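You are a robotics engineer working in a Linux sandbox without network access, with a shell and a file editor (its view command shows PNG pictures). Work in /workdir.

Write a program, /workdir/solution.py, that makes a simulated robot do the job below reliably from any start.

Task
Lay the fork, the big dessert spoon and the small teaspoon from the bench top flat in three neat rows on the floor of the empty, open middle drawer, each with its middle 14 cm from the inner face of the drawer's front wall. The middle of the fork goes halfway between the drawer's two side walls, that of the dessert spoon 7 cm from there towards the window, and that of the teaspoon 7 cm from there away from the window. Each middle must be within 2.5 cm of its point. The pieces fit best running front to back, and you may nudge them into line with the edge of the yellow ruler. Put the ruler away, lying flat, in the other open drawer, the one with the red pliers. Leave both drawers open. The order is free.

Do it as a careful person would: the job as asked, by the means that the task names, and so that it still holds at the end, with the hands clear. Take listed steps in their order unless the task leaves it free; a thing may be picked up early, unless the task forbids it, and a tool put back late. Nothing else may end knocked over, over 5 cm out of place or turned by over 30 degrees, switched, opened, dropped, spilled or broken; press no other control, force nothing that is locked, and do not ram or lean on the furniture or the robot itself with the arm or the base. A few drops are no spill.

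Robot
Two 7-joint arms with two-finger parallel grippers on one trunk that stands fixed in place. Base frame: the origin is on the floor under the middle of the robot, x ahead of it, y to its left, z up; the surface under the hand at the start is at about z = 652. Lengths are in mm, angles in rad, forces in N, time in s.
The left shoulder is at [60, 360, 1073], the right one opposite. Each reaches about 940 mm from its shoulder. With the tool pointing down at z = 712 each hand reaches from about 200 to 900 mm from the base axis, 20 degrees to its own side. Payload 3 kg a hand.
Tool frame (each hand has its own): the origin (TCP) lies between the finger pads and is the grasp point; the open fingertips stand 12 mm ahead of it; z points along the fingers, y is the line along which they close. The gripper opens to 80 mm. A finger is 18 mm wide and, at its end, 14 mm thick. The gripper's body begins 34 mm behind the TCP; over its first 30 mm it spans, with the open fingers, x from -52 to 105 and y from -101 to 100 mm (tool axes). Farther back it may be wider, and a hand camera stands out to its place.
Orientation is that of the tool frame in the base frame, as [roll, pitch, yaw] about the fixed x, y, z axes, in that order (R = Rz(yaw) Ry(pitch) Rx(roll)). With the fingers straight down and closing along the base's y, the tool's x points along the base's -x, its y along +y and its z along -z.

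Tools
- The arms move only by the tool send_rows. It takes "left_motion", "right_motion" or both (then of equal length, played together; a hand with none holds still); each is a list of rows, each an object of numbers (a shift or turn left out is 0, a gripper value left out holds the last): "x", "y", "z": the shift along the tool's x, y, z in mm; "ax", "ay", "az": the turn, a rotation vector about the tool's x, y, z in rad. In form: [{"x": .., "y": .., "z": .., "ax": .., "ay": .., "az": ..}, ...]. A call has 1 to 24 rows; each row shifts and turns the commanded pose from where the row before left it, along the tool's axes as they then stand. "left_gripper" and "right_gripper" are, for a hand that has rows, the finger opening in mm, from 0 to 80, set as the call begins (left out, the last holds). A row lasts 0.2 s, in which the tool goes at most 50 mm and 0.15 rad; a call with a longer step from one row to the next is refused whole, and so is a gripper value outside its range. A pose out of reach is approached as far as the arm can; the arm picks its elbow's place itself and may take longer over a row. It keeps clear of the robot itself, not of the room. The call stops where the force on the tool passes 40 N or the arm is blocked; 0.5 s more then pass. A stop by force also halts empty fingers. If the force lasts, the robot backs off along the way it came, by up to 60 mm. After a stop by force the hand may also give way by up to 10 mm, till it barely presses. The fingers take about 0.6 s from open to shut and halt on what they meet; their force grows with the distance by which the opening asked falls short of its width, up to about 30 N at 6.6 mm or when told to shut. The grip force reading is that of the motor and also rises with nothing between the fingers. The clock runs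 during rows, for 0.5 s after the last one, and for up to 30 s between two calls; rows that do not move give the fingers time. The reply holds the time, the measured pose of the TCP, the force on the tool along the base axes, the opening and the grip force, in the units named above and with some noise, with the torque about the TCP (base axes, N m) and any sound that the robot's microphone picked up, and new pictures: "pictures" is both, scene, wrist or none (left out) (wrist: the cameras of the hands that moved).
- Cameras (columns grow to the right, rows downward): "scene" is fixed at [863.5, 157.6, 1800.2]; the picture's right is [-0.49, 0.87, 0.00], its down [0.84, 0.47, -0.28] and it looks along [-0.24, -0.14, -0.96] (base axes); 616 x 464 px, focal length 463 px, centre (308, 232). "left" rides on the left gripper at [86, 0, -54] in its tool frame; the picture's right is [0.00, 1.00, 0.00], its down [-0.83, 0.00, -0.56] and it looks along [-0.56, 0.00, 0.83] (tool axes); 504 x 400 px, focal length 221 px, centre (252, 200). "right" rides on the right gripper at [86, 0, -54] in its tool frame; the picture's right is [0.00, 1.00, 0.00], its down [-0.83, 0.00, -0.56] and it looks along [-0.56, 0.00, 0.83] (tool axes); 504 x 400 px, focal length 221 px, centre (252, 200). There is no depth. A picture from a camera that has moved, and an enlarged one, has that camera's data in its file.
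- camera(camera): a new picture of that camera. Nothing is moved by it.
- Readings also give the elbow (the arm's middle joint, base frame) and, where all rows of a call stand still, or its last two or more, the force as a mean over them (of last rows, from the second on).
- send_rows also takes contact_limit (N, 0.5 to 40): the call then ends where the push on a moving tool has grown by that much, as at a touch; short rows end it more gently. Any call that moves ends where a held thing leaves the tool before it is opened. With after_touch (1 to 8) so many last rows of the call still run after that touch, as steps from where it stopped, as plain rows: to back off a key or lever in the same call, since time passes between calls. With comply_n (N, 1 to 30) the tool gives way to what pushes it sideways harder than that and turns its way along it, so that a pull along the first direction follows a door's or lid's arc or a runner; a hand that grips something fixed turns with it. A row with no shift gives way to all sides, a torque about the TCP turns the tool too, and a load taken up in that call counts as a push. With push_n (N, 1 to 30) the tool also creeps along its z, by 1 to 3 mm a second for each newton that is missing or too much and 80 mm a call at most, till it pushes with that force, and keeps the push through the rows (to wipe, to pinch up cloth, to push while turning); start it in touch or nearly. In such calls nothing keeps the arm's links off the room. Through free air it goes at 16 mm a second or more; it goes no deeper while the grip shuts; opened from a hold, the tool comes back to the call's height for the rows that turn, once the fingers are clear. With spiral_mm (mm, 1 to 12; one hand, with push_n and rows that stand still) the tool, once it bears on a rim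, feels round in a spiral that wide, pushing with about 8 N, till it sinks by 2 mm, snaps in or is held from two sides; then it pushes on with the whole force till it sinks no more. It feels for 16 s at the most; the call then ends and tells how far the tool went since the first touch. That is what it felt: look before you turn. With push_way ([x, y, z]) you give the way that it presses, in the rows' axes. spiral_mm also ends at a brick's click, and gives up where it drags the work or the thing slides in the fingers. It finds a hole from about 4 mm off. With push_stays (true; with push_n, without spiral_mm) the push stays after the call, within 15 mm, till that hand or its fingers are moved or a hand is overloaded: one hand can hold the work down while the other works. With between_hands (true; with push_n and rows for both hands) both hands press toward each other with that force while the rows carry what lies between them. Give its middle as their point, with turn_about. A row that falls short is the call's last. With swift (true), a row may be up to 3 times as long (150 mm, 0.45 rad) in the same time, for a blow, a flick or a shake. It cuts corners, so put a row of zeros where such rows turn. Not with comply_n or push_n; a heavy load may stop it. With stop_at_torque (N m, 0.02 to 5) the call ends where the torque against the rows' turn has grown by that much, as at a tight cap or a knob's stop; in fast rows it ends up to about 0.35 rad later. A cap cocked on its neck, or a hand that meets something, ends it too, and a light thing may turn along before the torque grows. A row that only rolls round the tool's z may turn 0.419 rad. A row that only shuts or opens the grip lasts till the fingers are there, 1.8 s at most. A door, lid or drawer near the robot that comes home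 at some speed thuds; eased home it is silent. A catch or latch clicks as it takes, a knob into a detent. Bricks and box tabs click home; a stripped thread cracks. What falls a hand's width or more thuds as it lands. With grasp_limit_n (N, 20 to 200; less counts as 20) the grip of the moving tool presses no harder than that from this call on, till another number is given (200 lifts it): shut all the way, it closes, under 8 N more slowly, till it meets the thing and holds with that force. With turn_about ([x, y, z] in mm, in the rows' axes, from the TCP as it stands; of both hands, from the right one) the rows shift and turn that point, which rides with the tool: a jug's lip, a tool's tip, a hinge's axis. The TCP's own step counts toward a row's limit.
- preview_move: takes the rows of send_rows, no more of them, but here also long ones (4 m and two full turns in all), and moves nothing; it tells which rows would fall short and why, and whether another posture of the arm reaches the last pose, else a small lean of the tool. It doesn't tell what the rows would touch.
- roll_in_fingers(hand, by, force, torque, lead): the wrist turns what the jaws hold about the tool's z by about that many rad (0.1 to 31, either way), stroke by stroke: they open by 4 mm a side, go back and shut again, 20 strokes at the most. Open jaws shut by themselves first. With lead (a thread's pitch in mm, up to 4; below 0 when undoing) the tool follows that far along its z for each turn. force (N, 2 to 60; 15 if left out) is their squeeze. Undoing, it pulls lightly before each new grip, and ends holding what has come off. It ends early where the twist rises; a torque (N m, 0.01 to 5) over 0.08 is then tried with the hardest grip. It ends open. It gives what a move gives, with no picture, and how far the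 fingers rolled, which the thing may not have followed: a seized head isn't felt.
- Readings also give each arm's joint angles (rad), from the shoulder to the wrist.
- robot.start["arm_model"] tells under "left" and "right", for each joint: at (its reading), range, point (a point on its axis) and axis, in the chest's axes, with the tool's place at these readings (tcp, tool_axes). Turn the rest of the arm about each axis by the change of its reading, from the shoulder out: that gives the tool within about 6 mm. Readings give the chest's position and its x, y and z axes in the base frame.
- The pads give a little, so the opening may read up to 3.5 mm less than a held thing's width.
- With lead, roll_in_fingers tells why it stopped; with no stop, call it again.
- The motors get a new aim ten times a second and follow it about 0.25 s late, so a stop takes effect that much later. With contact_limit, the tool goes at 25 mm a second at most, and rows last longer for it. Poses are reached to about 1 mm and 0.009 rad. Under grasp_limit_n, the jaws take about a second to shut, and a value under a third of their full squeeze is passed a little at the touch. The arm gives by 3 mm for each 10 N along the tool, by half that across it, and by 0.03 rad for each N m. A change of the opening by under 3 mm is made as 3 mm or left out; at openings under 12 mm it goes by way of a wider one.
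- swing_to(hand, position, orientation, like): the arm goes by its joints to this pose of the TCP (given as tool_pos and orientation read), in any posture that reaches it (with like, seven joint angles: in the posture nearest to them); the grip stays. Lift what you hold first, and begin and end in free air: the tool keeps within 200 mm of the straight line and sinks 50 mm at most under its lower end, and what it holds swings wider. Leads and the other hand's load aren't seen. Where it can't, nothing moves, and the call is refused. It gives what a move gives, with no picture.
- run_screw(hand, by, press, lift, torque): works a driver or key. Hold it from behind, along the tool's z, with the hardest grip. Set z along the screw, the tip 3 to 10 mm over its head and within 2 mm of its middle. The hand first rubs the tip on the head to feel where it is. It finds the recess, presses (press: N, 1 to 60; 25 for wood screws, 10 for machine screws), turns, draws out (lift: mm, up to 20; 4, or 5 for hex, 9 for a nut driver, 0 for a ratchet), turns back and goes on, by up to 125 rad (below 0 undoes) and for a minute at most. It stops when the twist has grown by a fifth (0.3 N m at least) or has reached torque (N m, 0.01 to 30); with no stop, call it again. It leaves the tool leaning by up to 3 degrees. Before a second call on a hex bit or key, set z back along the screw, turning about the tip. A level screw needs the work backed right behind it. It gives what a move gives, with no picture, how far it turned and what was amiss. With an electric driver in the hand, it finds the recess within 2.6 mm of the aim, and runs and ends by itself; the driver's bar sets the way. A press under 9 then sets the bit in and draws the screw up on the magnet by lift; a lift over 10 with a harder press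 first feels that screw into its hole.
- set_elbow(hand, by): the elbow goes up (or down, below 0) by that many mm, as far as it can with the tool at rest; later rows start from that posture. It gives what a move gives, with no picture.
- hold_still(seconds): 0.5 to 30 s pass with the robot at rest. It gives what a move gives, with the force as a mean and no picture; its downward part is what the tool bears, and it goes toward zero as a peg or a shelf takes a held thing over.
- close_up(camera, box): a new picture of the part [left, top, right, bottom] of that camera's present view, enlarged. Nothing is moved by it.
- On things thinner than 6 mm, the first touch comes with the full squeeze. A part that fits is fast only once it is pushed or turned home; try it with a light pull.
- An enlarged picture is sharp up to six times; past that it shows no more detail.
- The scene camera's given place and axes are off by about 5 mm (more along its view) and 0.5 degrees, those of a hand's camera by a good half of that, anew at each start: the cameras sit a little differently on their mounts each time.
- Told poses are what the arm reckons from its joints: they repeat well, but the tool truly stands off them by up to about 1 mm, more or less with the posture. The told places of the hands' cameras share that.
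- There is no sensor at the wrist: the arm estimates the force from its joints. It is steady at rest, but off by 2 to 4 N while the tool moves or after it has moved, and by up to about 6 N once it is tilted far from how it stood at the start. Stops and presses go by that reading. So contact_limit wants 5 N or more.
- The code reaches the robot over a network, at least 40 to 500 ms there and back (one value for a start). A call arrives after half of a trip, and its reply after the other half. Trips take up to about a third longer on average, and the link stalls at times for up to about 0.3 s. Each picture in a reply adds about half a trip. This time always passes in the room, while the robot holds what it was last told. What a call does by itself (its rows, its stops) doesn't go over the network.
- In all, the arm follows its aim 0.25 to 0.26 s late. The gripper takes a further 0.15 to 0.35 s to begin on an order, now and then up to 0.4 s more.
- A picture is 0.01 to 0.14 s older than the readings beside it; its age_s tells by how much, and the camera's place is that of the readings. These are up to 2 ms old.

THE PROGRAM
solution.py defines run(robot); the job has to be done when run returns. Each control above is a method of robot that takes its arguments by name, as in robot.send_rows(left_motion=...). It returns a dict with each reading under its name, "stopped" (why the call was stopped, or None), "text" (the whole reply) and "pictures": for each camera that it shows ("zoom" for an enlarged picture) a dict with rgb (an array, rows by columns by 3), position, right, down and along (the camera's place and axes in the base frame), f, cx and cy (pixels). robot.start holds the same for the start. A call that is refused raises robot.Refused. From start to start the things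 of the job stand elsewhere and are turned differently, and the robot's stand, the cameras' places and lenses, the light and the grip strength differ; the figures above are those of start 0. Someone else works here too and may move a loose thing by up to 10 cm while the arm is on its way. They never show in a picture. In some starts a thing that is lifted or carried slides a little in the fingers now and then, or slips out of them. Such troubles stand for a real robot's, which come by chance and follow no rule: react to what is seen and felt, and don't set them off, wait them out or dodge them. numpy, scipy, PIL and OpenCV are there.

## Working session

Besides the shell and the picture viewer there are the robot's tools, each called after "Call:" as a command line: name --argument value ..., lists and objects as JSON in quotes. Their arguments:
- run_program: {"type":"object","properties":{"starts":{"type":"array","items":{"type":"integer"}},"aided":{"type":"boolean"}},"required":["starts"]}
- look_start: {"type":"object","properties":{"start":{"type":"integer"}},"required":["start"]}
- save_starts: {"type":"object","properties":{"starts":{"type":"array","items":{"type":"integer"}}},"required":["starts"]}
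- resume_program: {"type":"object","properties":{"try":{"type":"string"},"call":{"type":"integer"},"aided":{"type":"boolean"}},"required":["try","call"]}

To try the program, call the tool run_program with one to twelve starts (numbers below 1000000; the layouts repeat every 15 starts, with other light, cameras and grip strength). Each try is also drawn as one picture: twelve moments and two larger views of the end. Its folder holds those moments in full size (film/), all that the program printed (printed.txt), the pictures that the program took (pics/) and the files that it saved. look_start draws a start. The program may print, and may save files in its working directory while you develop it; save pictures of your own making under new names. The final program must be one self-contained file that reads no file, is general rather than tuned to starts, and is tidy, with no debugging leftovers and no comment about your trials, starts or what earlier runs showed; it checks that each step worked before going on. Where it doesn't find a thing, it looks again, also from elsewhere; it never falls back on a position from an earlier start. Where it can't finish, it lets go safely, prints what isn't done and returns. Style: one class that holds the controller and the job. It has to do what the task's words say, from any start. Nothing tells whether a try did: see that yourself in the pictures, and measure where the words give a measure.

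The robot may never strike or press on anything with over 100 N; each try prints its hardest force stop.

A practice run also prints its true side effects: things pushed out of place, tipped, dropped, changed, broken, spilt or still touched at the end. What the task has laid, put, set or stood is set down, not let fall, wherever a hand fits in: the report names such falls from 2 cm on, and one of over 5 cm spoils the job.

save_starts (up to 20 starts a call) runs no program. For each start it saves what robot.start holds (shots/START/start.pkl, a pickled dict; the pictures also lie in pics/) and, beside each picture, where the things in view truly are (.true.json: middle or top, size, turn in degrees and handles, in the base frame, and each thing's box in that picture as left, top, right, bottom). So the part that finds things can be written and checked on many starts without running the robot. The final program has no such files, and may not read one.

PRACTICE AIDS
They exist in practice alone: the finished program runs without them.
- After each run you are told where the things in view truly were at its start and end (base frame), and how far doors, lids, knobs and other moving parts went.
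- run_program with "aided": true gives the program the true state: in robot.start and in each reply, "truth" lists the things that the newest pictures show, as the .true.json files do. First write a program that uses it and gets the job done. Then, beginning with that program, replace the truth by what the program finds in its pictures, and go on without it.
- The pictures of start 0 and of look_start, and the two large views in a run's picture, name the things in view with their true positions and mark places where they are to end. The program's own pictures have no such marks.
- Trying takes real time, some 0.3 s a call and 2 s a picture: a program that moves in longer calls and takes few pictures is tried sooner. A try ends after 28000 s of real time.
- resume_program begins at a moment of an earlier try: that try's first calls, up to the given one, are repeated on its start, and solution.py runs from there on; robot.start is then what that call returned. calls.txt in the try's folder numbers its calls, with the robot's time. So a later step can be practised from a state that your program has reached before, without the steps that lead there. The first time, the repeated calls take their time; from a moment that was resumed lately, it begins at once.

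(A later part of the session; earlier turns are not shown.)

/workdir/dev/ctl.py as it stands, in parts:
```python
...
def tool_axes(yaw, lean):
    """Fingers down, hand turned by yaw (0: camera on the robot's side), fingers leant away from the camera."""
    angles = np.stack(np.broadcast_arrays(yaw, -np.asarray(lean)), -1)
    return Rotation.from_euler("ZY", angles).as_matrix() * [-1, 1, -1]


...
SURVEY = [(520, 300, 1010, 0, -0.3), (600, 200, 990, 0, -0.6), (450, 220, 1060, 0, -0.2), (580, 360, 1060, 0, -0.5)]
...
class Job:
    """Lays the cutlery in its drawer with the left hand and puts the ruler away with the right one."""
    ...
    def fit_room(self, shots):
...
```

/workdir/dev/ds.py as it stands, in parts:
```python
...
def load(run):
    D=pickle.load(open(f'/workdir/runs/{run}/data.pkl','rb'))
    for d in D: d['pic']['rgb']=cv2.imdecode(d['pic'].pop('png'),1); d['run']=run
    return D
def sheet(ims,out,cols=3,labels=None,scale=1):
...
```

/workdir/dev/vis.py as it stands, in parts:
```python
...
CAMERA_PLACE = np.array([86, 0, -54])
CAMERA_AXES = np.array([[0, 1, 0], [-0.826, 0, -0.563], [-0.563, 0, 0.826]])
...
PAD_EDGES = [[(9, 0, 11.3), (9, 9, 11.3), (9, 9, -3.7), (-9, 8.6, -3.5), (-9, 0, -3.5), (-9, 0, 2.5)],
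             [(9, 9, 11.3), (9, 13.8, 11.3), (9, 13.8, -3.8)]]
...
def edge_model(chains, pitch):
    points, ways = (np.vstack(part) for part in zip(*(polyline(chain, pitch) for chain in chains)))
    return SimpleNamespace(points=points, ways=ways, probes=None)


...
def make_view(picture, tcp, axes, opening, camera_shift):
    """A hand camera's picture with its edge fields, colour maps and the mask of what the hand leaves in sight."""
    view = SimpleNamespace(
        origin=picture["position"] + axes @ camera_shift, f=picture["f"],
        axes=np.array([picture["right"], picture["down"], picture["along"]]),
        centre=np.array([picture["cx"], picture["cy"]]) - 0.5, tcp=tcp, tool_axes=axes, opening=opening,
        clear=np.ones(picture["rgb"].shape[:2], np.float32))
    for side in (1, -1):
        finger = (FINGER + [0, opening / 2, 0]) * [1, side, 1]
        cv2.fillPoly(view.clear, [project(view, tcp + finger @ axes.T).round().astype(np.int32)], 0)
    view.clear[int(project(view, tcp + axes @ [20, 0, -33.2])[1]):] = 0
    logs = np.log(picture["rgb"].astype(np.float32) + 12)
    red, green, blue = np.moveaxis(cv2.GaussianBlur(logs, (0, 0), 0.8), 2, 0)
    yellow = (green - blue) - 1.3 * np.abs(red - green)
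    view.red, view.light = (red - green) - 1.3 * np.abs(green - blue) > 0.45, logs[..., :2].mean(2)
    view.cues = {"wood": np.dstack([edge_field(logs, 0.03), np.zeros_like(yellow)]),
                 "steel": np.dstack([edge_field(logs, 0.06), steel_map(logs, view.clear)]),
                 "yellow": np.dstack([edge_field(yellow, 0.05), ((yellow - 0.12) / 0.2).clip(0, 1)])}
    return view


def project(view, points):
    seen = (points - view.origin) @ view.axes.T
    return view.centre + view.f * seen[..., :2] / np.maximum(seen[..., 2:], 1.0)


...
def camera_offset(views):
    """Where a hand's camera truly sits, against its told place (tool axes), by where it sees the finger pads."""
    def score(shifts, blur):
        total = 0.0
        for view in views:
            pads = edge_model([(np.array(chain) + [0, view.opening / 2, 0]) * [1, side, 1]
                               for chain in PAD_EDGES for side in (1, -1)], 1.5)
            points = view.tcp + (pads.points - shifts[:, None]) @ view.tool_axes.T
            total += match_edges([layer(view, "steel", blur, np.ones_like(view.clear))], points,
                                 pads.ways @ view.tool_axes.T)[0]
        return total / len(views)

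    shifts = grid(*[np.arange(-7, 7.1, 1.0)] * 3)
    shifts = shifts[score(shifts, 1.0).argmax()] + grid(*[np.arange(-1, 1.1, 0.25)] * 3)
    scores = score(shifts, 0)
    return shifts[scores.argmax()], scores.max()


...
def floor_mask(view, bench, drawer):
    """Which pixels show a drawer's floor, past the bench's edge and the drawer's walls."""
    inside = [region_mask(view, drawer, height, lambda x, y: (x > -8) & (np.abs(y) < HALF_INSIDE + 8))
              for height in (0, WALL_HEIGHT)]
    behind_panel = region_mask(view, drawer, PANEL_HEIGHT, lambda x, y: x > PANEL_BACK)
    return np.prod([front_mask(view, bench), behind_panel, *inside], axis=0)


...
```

View /tmp/s.png

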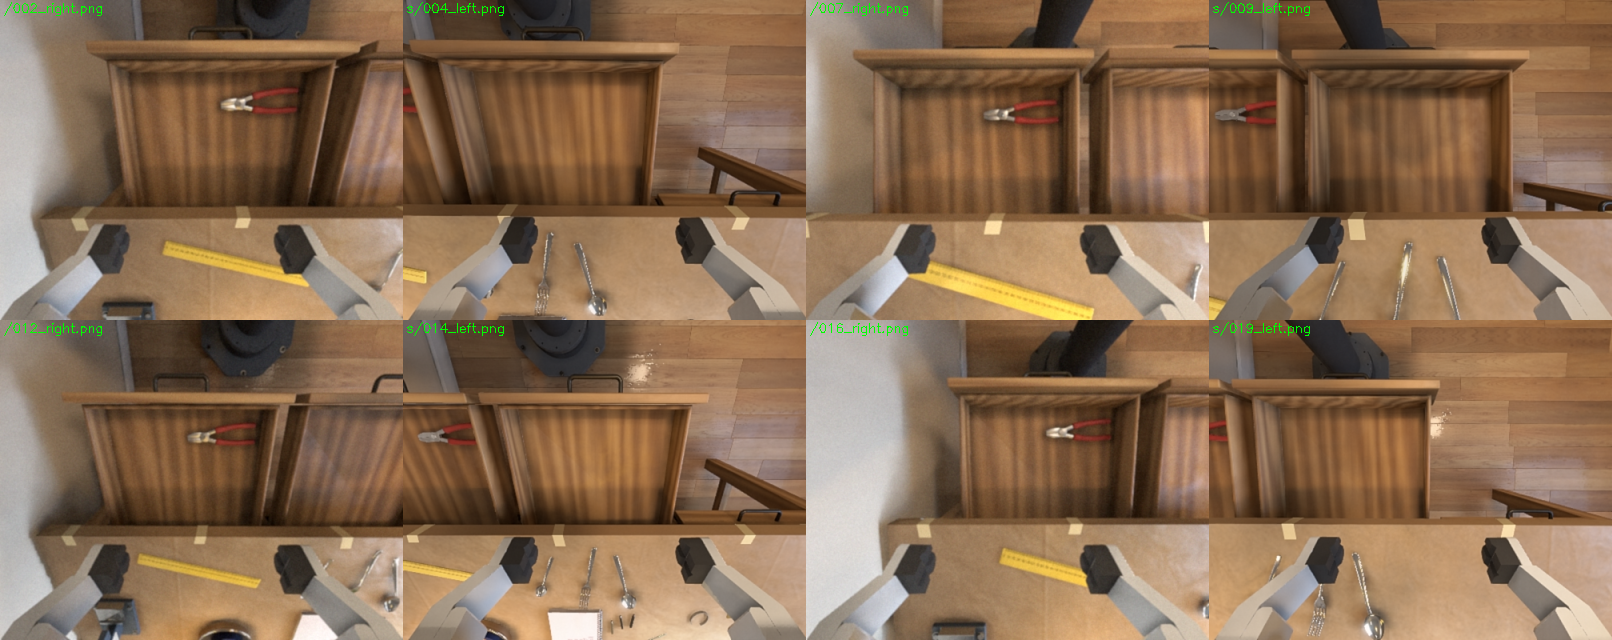

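```bash
cd /workdir/dev && cat > sv.py <<'E'
import sys,glob,json,os,pickle
exec(open('vis.py').read()); exec(open('ctl.py').read())
np.set_printoptions(precision=2,suppress=True,linewidth=200)
def shots_of(run,n):
    fs=sorted(glob.glob(f'../runs/{run}/pics/*.json'))[3:3+2*n]
    shots={'left':[],'right':[]}
    for k,f in enumerate(fs):
        p={a:np.array(b) if isinstance(b,list) else b for a,b in json.load(open(f)).items()}
        p['rgb']=np.ascontiguousarray(cv2.imread(f[:-4]+'png')[...,::-1])
        hand='right' if 'right.json' in f else 'left'
        st=np.multiply(SURVEY[k//2],[1,-1 if hand=='right' else 1,1,1,1])
        shots[hand].append((p,st[:3],tool_axes(*st[3:]),80.0))
    return shots
def one(a):
    run,n=a
    G=globals(); log=[]
    keep={fn:G[fn] for fn in('camera_offset','fit_furniture')}
    for fn in keep:
        def w(*a,_f=keep[fn]):
            o=_f(*a); log.append(o); return o
        G[fn]=w
    j=Job(SimpleNamespace(start={})); shots=shots_of(run,n)
    ok=j.fit_room(shots); G.update(keep)
    vs=[make_view(*s,j.camera_shift['right']) for s in shots['right']]
    red=[int((v.red&(floor_mask(v,j.bench,j.drawers['right'])>0)).sum()) for v in vs]
    return f"{run} {ok} cam {log[0][1]:.2f} {log[1][1]:.2f} bench {log[2][0]} {log[2][1]:.2f} R {log[3][0][:2]} {log[3][1]:.2f} L {log[4][0][:2]} {log[4][1]:.2f} red {red}"
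if __name__=='__main__':
    from multiprocessing import Pool
    runs=sorted(os.path.basename(p) for p in glob.glob('../runs/*') if os.path.basename(p)[:3] in sys.argv[1].split(','))
    with Pool(2) as P:
        for l in P.imap(one,[('032_start62',4)]+[(r,2) for r in runs]): print(l,flush=True)
E
OMP_NUM_THREADS=1 OPENBLAS_NUM_THREADS=1 python sv.py 020,023,031,032
```

```text
032_start62 True cam 0.47 0.46 bench [651.   0. 798.  -0.] 0.74 R [ 378.52 -261.73] 0.65 L [384.23 195.25] 0.69 red [644, 567, 403, 387]
020_start24 True cam 0.63 0.66 bench [598.5  -0.  803.    0. ] 0.76 R [ 335.75 -312.89] 0.61 L [336.75 150.  ] 0.67 red [781, 655]
020_start25 True cam 0.56 0.59 bench [650.61  -0.   795.52   0.  ] 0.60 R [ 381.6  -313.35] 0.69 L [380.53 148.15] 0.65 red [689, 626]
020_start26 True cam 0.62 0.56 bench [649.89  -0.   798.48   0.  ] 0.69 R [ 380.65 -266.65] 0.64 L [382.87 200.24] 0.65 red [722, 641]
020_start27 True cam 0.69 0.73 bench [651.   0. 796.  -0.] 0.60 R [ 378.72 -216.68] 0.70 L [384.41 249.03] 0.68 red [622, 541]
020_start28 True cam 0.57 0.71 bench [650.25   0.   798.52  -0.  ] 0.69 R [ 380.59 -217.66] 0.68 L [383.95 247.33] 0.65 red [621, 554]
020_start29 True cam 0.65 0.53 bench [598.5   -0.   801.48  -0.  ] 0.74 R [ 329.67 -311.48] 0.67 L [333.34 147.91] 0.66 red [814, 655]
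020_start30 True cam 0.60 0.64 bench [651.   0. 798.   0.] 0.75 R [ 381.43 -215.67] 0.70 L [383.73 250.44] 0.66 red [588, 527]
020_start31 True cam 0.56 0.54 bench [650.25   0.   799.48   0.  ] 0.65 R [ 382.03 -266.56] 0.65 L [383.48 197.69] 0.65 red [678, 605]
020_start32 True cam 0.70 0.58 bench [651.25   0.   798.48  -0.  ] 0.67 R [ 381.79 -263.78] 0.67 L [385.12 198.94] 0.67 red [667, 609]
020_start33 True cam 0.67 0.58 bench [649.75  -0.   801.     0.  ] 0.69 R [ 381. -316.] 0.64 L [384.89 148.86] 0.68 red [772, 678]
020_start34 True cam 0.61 0.70 bench [649.86   0.   797.52   0.  ] 0.62 R [ 381.02 -264.77] 0.69 L [381.24 198.73] 0.69 red [676, 585]
020_start35 True cam 0.63 0.74 bench [649.5    0.01 799.    -0.  ] 0.62 R [ 379.95 -213.45] 0.64 L [383.59 247.54] 0.69 red [732, 639]
023_start36 False cam 0.56 0.39 bench [654.25   0.02 796.48   0.01] 0.39 R [ 378.76 -255.37] 0.57 L [380.65 196.8 ] 0.62 red [764, 671]
023_start37 True cam 0.66 0.56 bench [650.25   0.   798.48  -0.  ] 0.70 R [ 380.7  -265.33] 0.67 L [383.39 204.06] 0.64 red [738, 656]
023_start38 True cam 0.55 0.63 bench [601.5   -0.01 794.    -0.  ] 0.51 R [ 327.3 -266.9] 0.61 L [331.13 197.84] 0.61 red [641, 524]
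023_start39 True cam 0.62 0.70 bench [600.36   0.   800.52   0.  ] 0.73 R [ 332.57 -316.67] 0.66 L [334.51 146.83] 0.66 red [682, 551]
023_start40 True cam 0.68 0.53 bench [649.5    0.   798.48  -0.  ] 0.66 R [ 379.64 -313.8 ] 0.67 L [381.7  147.08] 0.69 red [683, 622]
023_start41 True cam 0.73 0.59 bench [649.14   0.   801.48   0.  ] 0.72 R [ 382.75 -265.75] 0.67 L [385.75 199.25] 0.66 red [683, 584]
023_start42 True cam 0.73 0.50 bench [650.89   0.   800.48  -0.  ] 0.71 R [ 383.83 -215.67] 0.62 L [386.42 250.82] 0.66 red [595, 507]
023_start43 True cam 0.62 0.69 bench [650.14   0.01 800.48  -0.  ] 0.68 R [ 380.79 -217.95] 0.66 L [385.09 247.79] 0.69 red [672, 614]
023_start44 True cam 0.68 0.69 bench [600.36  -0.   799.52  -0.  ] 0.69 R [ 334.94 -312.15] 0.62 L [335.91 147.35] 0.69 red [917, 750]
023_start45 True cam 0.65 0.67 bench [650.64   0.   798.48  -0.  ] 0.68 R [ 381.12 -217.84] 0.68 L [383.65 250.55] 0.65 red [676, 621]
023_start46 True cam 0.54 0.76 bench [651.25  -0.   800.     0.  ] 0.67 R [ 383.2  -269.09] 0.69 L [385.01 195.28] 0.70 red [617, 564]
023_start47 True cam 0.62 0.58 bench [650.5  -0.  801.   -0. ] 0.69 R [ 383.49 -267.85] 0.62 L [386.63 198.25] 0.64 red [660, 575]
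031_start48 True cam 0.69 0.76 bench [651.     0.   797.52  -0.  ] 0.69 R [ 381.95 -321.59] 0.66 L [380.23 145.55] 0.65 red [646, 602]
031_start49 True cam 0.68 0.62 bench [650.25   0.   798.48  -0.  ] 0.67 R [ 380.75 -264.85] 0.66 L [383.49 199.4 ] 0.66 red [680, 626]
031_start50 True cam 0.69 0.75 bench [649.75  -0.01 803.    -0.  ] 0.58 R [ 382.3  -217.48] 0.67 L [386.98 252.25] 0.64 red [537, 482]
031_start51 True cam 0.58 0.58 bench [649.14   0.01 798.48  -0.01] 0.54 R [ 381.5  -264.09] 0.64 L [383.88 199.87] 0.69 red [571, 527]
031_start52 True cam 0.55 0.63 bench [650.25   0.   798.48  -0.  ] 0.74 R [ 378.09 -266.06] 0.67 L [384.12 201.55] 0.67 red [678, 593]
031_start53 True cam 0.68 0.51 bench [600.39   0.   800.    -0.01] 0.64 R [ 330.51 -270.63] 0.59 L [334.23 196.1 ] 0.64 red [710, 556]
031_start54 True cam 0.59 0.70 bench [600.    -0.   800.52   0.  ] 0.75 R [ 332.39 -310.78] 0.67 L [334.99 147.22] 0.69 red [826, 684]
031_start55 True cam 0.61 0.72 bench [649.5    0.   799.48  -0.  ] 0.66 R [ 378.64 -320.1 ] 0.67 L [382.77 144.87] 0.67 red [784, 726]
031_start56 True cam 0.52 0.57 bench [648.     0.   803.52  -0.  ] 0.67 R [ 381.13 -261.75] 0.61 L [385.66 204.74] 0.68 red [650, 560]
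031_start57 True cam 0.67 0.52 bench [650.89   0.   798.48  -0.  ] 0.69 R [ 385.1  -215.83] 0.65 L [384.11 246.28] 0.66 red [676, 569]
031_start58 True cam 0.69 0.67 bench [650.25   0.   798.48  -0.  ] 0.74 R [ 380.23 -218.89] 0.69 L [383.35 249.86] 0.67 red [686, 607]
031_start59 True cam 0.67 0.59 bench [598.89   0.01 804.48  -0.  ] 0.78 R [ 330.79 -308.8 ] 0.57 L [337.75 151.71] 0.64 red [882, 717]
032_start1005 True cam 0.63 0.73 bench [650.64  -0.03 796.48  -0.  ] 0.62 R [ 378.96 -217.24] 0.65 L [384.26 247.89] 0.64 red [630, 547]
032_start2011 True cam 0.53 0.72 bench [650.25   0.   799.48  -0.  ] 0.64 R [ 381.28 -266.3 ] 0.66 L [383.   198.33] 0.65 red [651, 588]
032_start3017 True cam 0.54 0.78 bench [650.5   -0.   799.48  -0.  ] 0.64 R [ 381.48 -269.2 ] 0.62 L [383.62 196.41] 0.66 red [655, 585]
032_start4024 True cam 0.75 0.56 bench [650.25   0.   798.    -0.  ] 0.65 R [ 377.25 -263.73] 0.62 L [383.27 201.26] 0.67 red [704, 620]
032_start5031 True cam 0.44 0.63 bench [650.5  -0.  801.    0. ] 0.70 R [ 384.17 -261.92] 0.64 L [382.98 194.08] 0.72 red [635, 604]
032_start60 True cam 0.68 0.74 bench [650.25   0.   800.    -0.  ] 0.68 R [ 380.45 -216.74] 0.69 L [385.08 248.26] 0.70 red [617, 542]
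032_start6038 True cam 0.61 0.62 bench [598.5   -0.   801.48   0.  ] 0.71 R [ 332.42 -268.28] 0.65 L [328.64 200.07] 0.64 red [772, 635]
032_start61 True cam 0.62 0.65 bench [650.25   0.   799.    -0.01] 0.66 R [ 382.01 -265.36] 0.67 L [384.96 197.35] 0.68 red [707, 640]
032_start62 False cam 0.69 0.37 bench [655.25  -0.01 794.52   0.02] 0.33 R [ 377.91 -258.18] 0.55 L [379.65 195.84] 0.60 red [644, 567]
032_start7044 True cam 0.69 0.71 bench [600.39   0.   799.48  -0.  ] 0.75 R [ 331.82 -318.82] 0.65 L [336.6  147.57] 0.64 red [787, 644]
032_start8051 True cam 0.53 0.68 bench [651.39  -0.   796.48  -0.  ] 0.61 R [ 379.17 -265.3 ] 0.68 L [383.5  196.22] 0.60 red [600, 494]
032_start9058 True cam 0.73 0.51 bench [650.25  -0.   798.48   0.  ] 0.66 R [ 383.65 -218.75] 0.64 L [383.93 246.26] 0.68 red [584, 514]
```

```bash
cd /workdir/dev && cat > sv2.py <<'E'
from sv import *
from ds import sheet
ims=[];lab=[]
for run,n,hand in(('032_start62',2,'right'),('032_start62',4,'right'),('032_start62',4,'left'),('023_start36',2,'right'),('032_start5031',2,'left'),('032_start60',2,'right')):
    shots=shots_of(run,n)[hand]
    for s in shots: print('   told place',(s[0]['position']-s[1])@s[2],(np.array([s[0]['right'],s[0]['down'],s[0]['along']])@s[2]).ravel(),s[0]['f'])
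    sh,sc=camera_offset([make_view(*s,np.zeros(3)) for s in shots]); print(run,n,hand,sh,sc)
    v=make_view(*shots[0],sh)
    im=cv2.resize(shots[0][0]['rgb'],None,fx=6,fy=6,interpolation=cv2.INTER_CUBIC)
    pads=edge_model([(np.array(c)+[0,40,0])*[1,s,1] for c in PAD_EDGES for s in(1,-1)],1.5)
    for p in project(v,v.tcp+pads.points@v.tool_axes.T): cv2.circle(im,tuple(((p+.5)*6).astype(int).tolist()),1,(0,255,0),-1)
    ims.append(np.hstack([im[260*6:360*6,105*6:175*6],im[260*6:360*6,330*6:400*6]])); lab.append(f'{run} {n} {hand} {sh} {sc:.2f}')
sheet(ims,'/tmp/s.png',2,lab,scale=0.8)
E
python sv2.py
```

```text
   told place [ 86.49  -0.3  -54.58] [-0.    1.   -0.   -0.83 -0.   -0.56 -0.56  0.    0.83] 220.8
   told place [ 86.16   0.1  -54.22] [-0.    1.    0.   -0.83 -0.   -0.56 -0.56 -0.01  0.83] 220.8
032_start62 2 right [4.   4.   7.75] 0.37344527299418956
   told place [ 86.49  -0.3  -54.58] [-0.    1.   -0.   -0.83 -0.   -0.56 -0.56  0.    0.83] 220.8
   told place [ 86.16   0.1  -54.22] [-0.    1.    0.   -0.83 -0.   -0.56 -0.56 -0.01  0.83] 220.8
   told place [ 85.94  -1.1  -54.  ] [ 0.    1.    0.   -0.83  0.   -0.56 -0.56  0.    0.83] 220.8
   told place [ 86.5   -1.7  -54.05] [ 0.    1.   -0.01 -0.83 -0.   -0.56 -0.56  0.01  0.83] 220.8
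032_start62 4 right [3.   3.25 8.  ] 0.4595625972700962
   told place [ 86.92  -1.   -53.92] [ 0.    1.    0.   -0.83  0.   -0.56 -0.56 -0.    0.83] 220.8
   told place [ 86.82  -1.2  -53.05] [-0.    1.   -0.   -0.83 -0.   -0.56 -0.56  0.    0.83] 220.8
   told place [ 86.96   0.1  -54.  ] [-0.    1.   -0.   -0.83 -0.   -0.56 -0.56  0.    0.83] 220.8
   told place [ 88.03   0.1  -51.84] [-0.    1.    0.   -0.83  0.   -0.56 -0.56 -0.    0.83] 220.8
032_start62 4 left [-1.25 -0.5   4.75] 0.46508368715069204
   told place [ 86.74  -0.6  -54.71] [ 0.    1.    0.   -0.83  0.   -0.56 -0.56 -0.    0.83] 220.8
   told place [ 87.09  -0.9  -55.4 ] [ 0.    1.   -0.   -0.82  0.   -0.57 -0.57  0.    0.82] 220.8
023_start36 2 right [-1.5   0.5   6.75] 0.3888283120338166
   told place [ 87.14  -0.7  -53.64] [ 0.    1.    0.   -0.83  0.   -0.56 -0.56 -0.    0.83] 220.8
   told place [ 87.78   0.   -52.51] [ 0.    1.   -0.   -0.83  0.   -0.56 -0.56  0.    0.83] 220.8
032_start5031 2 left [ 0.5   2.75 -0.5 ] 0.4430288150711137
   told place [ 86.38  -0.8  -53.88] [ 0.    1.   -0.   -0.83  0.   -0.56 -0.56  0.    0.83] 220.8
   told place [ 85.82   0.3  -53.72] [-0.    1.   -0.   -0.83 -0.   -0.56 -0.56 -0.    0.83] 220.8
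032_start60 2 right [ 0.   -1.75 -3.25] 0.7417217965766292
```

View /tmp/s.png

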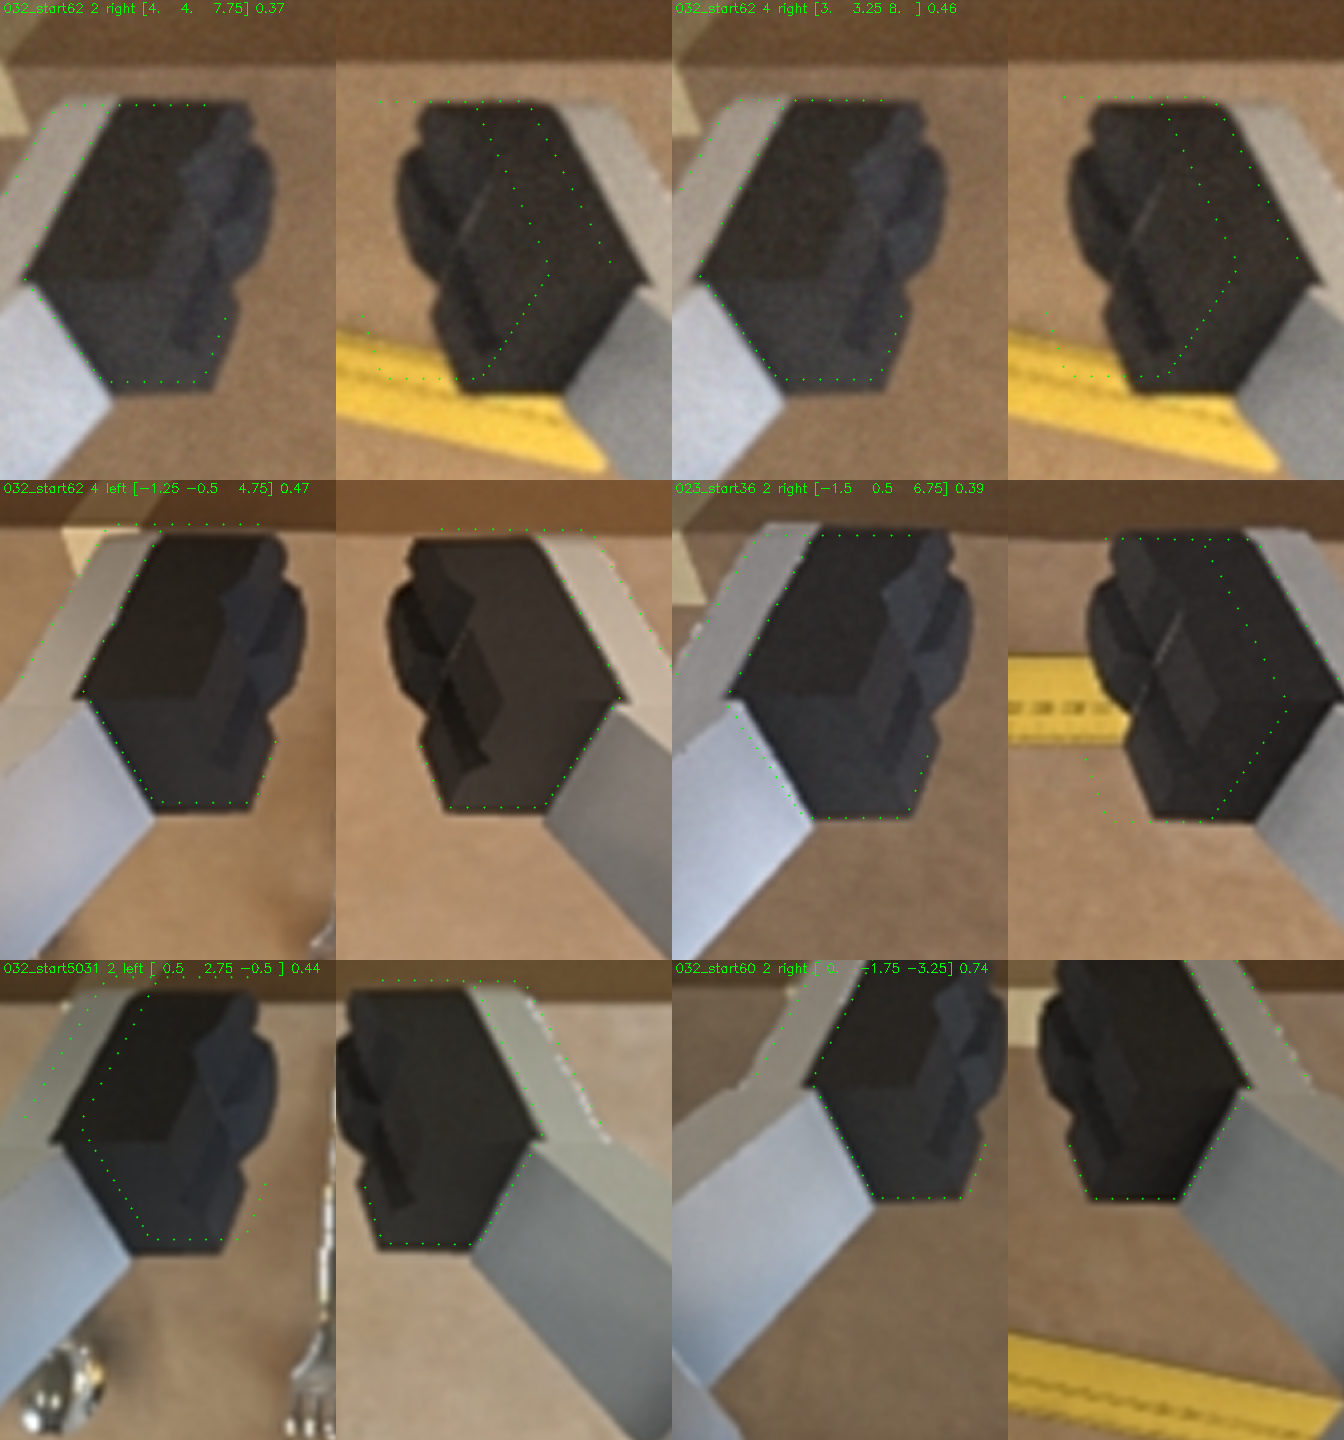

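```bash
cd /workdir/dev && ls ../shots | wc -l; ls ../shots | tr '\n' ' '; python - <<'E'
s=open('sv.py').read()
s=s.replace("shots[hand].append((p,st[:3],tool_axes(*st[3:]),80.0))",
"""A=np.array([p['right'],p['down'],p['along']]); U,_,V=np.linalg.svd(A.T@CAMERA_AXES); ax=U@V
        shots[hand].append((p,p['position']-ax@CAMERA_PLACE,ax,80.0))""")
open('sv.py','w').write(s)
E
python - <<'E'
import pickle,numpy as np,glob
from scipy.spatial.transform import Rotation as R
np.set_printoptions(precision=3,suppress=True,linewidth=200)
for f in sorted(glob.glob('/workdir/shots/*/start.pkl'))[:5]:
    s=pickle.load(open(f,'rb'))
    for h in('left','right'):
        ax=R.from_euler('xyz',s[h+'_orientation']).as_matrix(); p=s['pictures'][h]
        print((p['position']-np.array(s[h+'_tool_pos']))@ax,np.array(p['along'])@ax,p['f'],s[h+'_gripper_width'])
E
```

```text
15
0 1 10 11 12 13 14 2 3 4 5 6 7 8 9 [ 87.    -0.53 -53.3 ] [-0.563 -0.     0.826] 220.8 80.0
[ 86.6    -0.629 -54.2  ] [-0.563 -0.     0.826] 220.8 80.0
[ 87.1    -0.517 -53.4  ] [-0.562 -0.001  0.827] 220.8 80.0
[ 86.5    -0.429 -54.4  ] [-0.563 -0.     0.826] 220.8 80.0
[ 87.3    -0.767 -53.5  ] [-0.561  0.001  0.828] 220.8 80.0
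[ 86.8    -0.467 -54.1  ] [-0.561  0.001  0.828] 220.8 80.0
[ 86.7    -0.714 -53.5  ] [-0.562 -0.001  0.827] 220.8 80.0
[ 86.7    -0.474 -54.6  ] [-0.562  0.     0.827] 220.8 80.0
[ 87.206  -0.82  -53.226] [-0.562  0.001  0.827] 220.8 79.9
[ 86.509  -0.627 -54.327] [-0.562  0.001  0.827] 220.8 79.9
```

Call:
save_starts --starts '[200,201,202,203,204,205,206,207,208,209,210,211,212,213,214,215,216,217,218,219]'

```text
shots/200: start.pkl, pics/000_scene.true.json, pics/000_right.true.json, pics/000_left.true.json
shots/201: start.pkl, pics/000_scene.true.json, pics/000_right.true.json, pics/000_left.true.json
shots/202: start.pkl, pics/000_scene.true.json, pics/000_right.true.json, pics/000_left.true.json
shots/203: start.pkl, pics/000_scene.true.json, pics/000_right.true.json, pics/000_left.true.json
shots/204: start.pkl, pics/000_scene.true.json, pics/000_right.true.json, pics/000_left.true.json
shots/205: start.pkl, pics/000_scene.true.json, pics/000_right.true.json, pics/000_left.true.json
shots/206: start.pkl, pics/000_scene.true.json, pics/000_right.true.json, pics/000_left.true.json
shots/207: start.pkl, pics/000_scene.true.json, pics/000_right.true.json, pics/000_left.true.json
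shots/208: start.pkl, pics/000_scene.true.json, pics/000_right.true.json, pics/000_left.true.json
shots/209: start.pkl, pics/000_scene.true.json, pics/000_right.true.json, pics/000_left.true.json
shots/210: start.pkl, pics/000_scene.true.json, pics/000_right.true.json, pics/000_left.true.json
shots/211: start.pkl, pics/000_scene.true.json, pics/000_right.true.json, pics/000_left.true.json
shots/212: start.pkl, pics/000_scene.true.json, pics/000_right.true.json, pics/000_left.true.json
shots/213: start.pkl, pics/000_scene.true.json, pics/000_right.true.json, pics/000_left.true.json
shots/214: start.pkl, pics/000_scene.true.json, pics/000_right.true.json, pics/000_left.true.json
shots/215: start.pkl, pics/000_scene.true.json, pics/000_right.true.json, pics/000_left.true.json
shots/216: start.pkl, pics/000_scene.true.json, pics/000_right.true.json, pics/000_left.true.json
shots/217: start.pkl, pics/000_scene.true.json, pics/000_right.true.json, pics/000_left.true.json
shots/218: start.pkl, pics/000_scene.true.json, pics/000_right.true.json, pics/000_left.true.json
shots/219: start.pkl, pics/000_scene.true.json, pics/000_right.true.json, pics/000_left.true.json
```

```bash
cd /workdir/dev && python - <<'E'
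from ds import *
np.set_printoptions(precision=2,suppress=True,linewidth=200)
D=load('023_start36')
for d in D[:16]:
    tcp,ax,w=d['pose'][d['cam']]
    print(d['cam'],(d['pic']['position']-tcp)@ax,np.array(d['pic']['along'])@ax*100,w,d['shift'])
E
grep -h camera_offset ../runs/02[03]_*/log.txt | awk '{$1="";print}' | tr -d '[],' | sed 's/camera_offset//' | paste - - | column -t
```

```text
right [ 86.22   0.47 -54.31] [-55.97  -0.12  82.87] 79.9 None
left [ 86.77  -0.45 -53.62] [-56.08   0.02  82.79] 79.9 None
right [ 86.92  -0.54 -54.9 ] [-56.24   0.03  82.69] 79.9 None
left [ 87.1   -0.81 -53.58] [-56.17   0.19  82.74] 79.9 None
left [ 87.07  -0.47 -53.37] [-56.15   0.06  82.74] 79.9 [-1.25 -2.25  2.75]
left [ 87.31  -0.62 -53.14] [-56.17  -0.02  82.74] 79.9 [-1.25 -2.25  2.75]
left [ 86.58  -0.6  -53.55] [-56.01   0.08  82.84] 79.9 [-1.25 -2.25  2.75]
left [ 86.88  -0.97 -52.64] [-56.05   0.19  82.82] 79.9 [-1.25 -2.25  2.75]
left [ 86.95  -0.6  -53.37] [-56.12   0.1   82.76] 79.9 [-1.25 -2.25  2.75]
left [ 87.37  -0.48 -52.99] [-56.07  -0.06  82.8 ] 79.9 [-1.25 -2.25  2.75]
left [ 87.    -1.13 -53.6 ] [-56.02   0.26  82.83] 79.9 [-1.25 -2.25  2.75]
right [ 86.44  -0.77 -54.4 ] [-56.17  -0.01  82.73] 79.9 [-1.5  -4.5   6.25]
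right [ 86.68  -0.59 -54.17] [-56.3    0.16  82.65] 79.9 [-1.5  -4.5   6.25]
right [ 86.59  -0.62 -54.41] [-56.1    0.11  82.78] 79.9 [-1.5  -4.5   6.25]
right [ 86.61  -0.44 -53.83] [-56.21  -0.21  82.71] 79.9 [-1.5  -4.5   6.25]
right [ 86.58  -0.31 -54.69] [-56.27   0.02  82.67] 79.9 [-1.5  -4.5   6.25]bash: column: command not found
```

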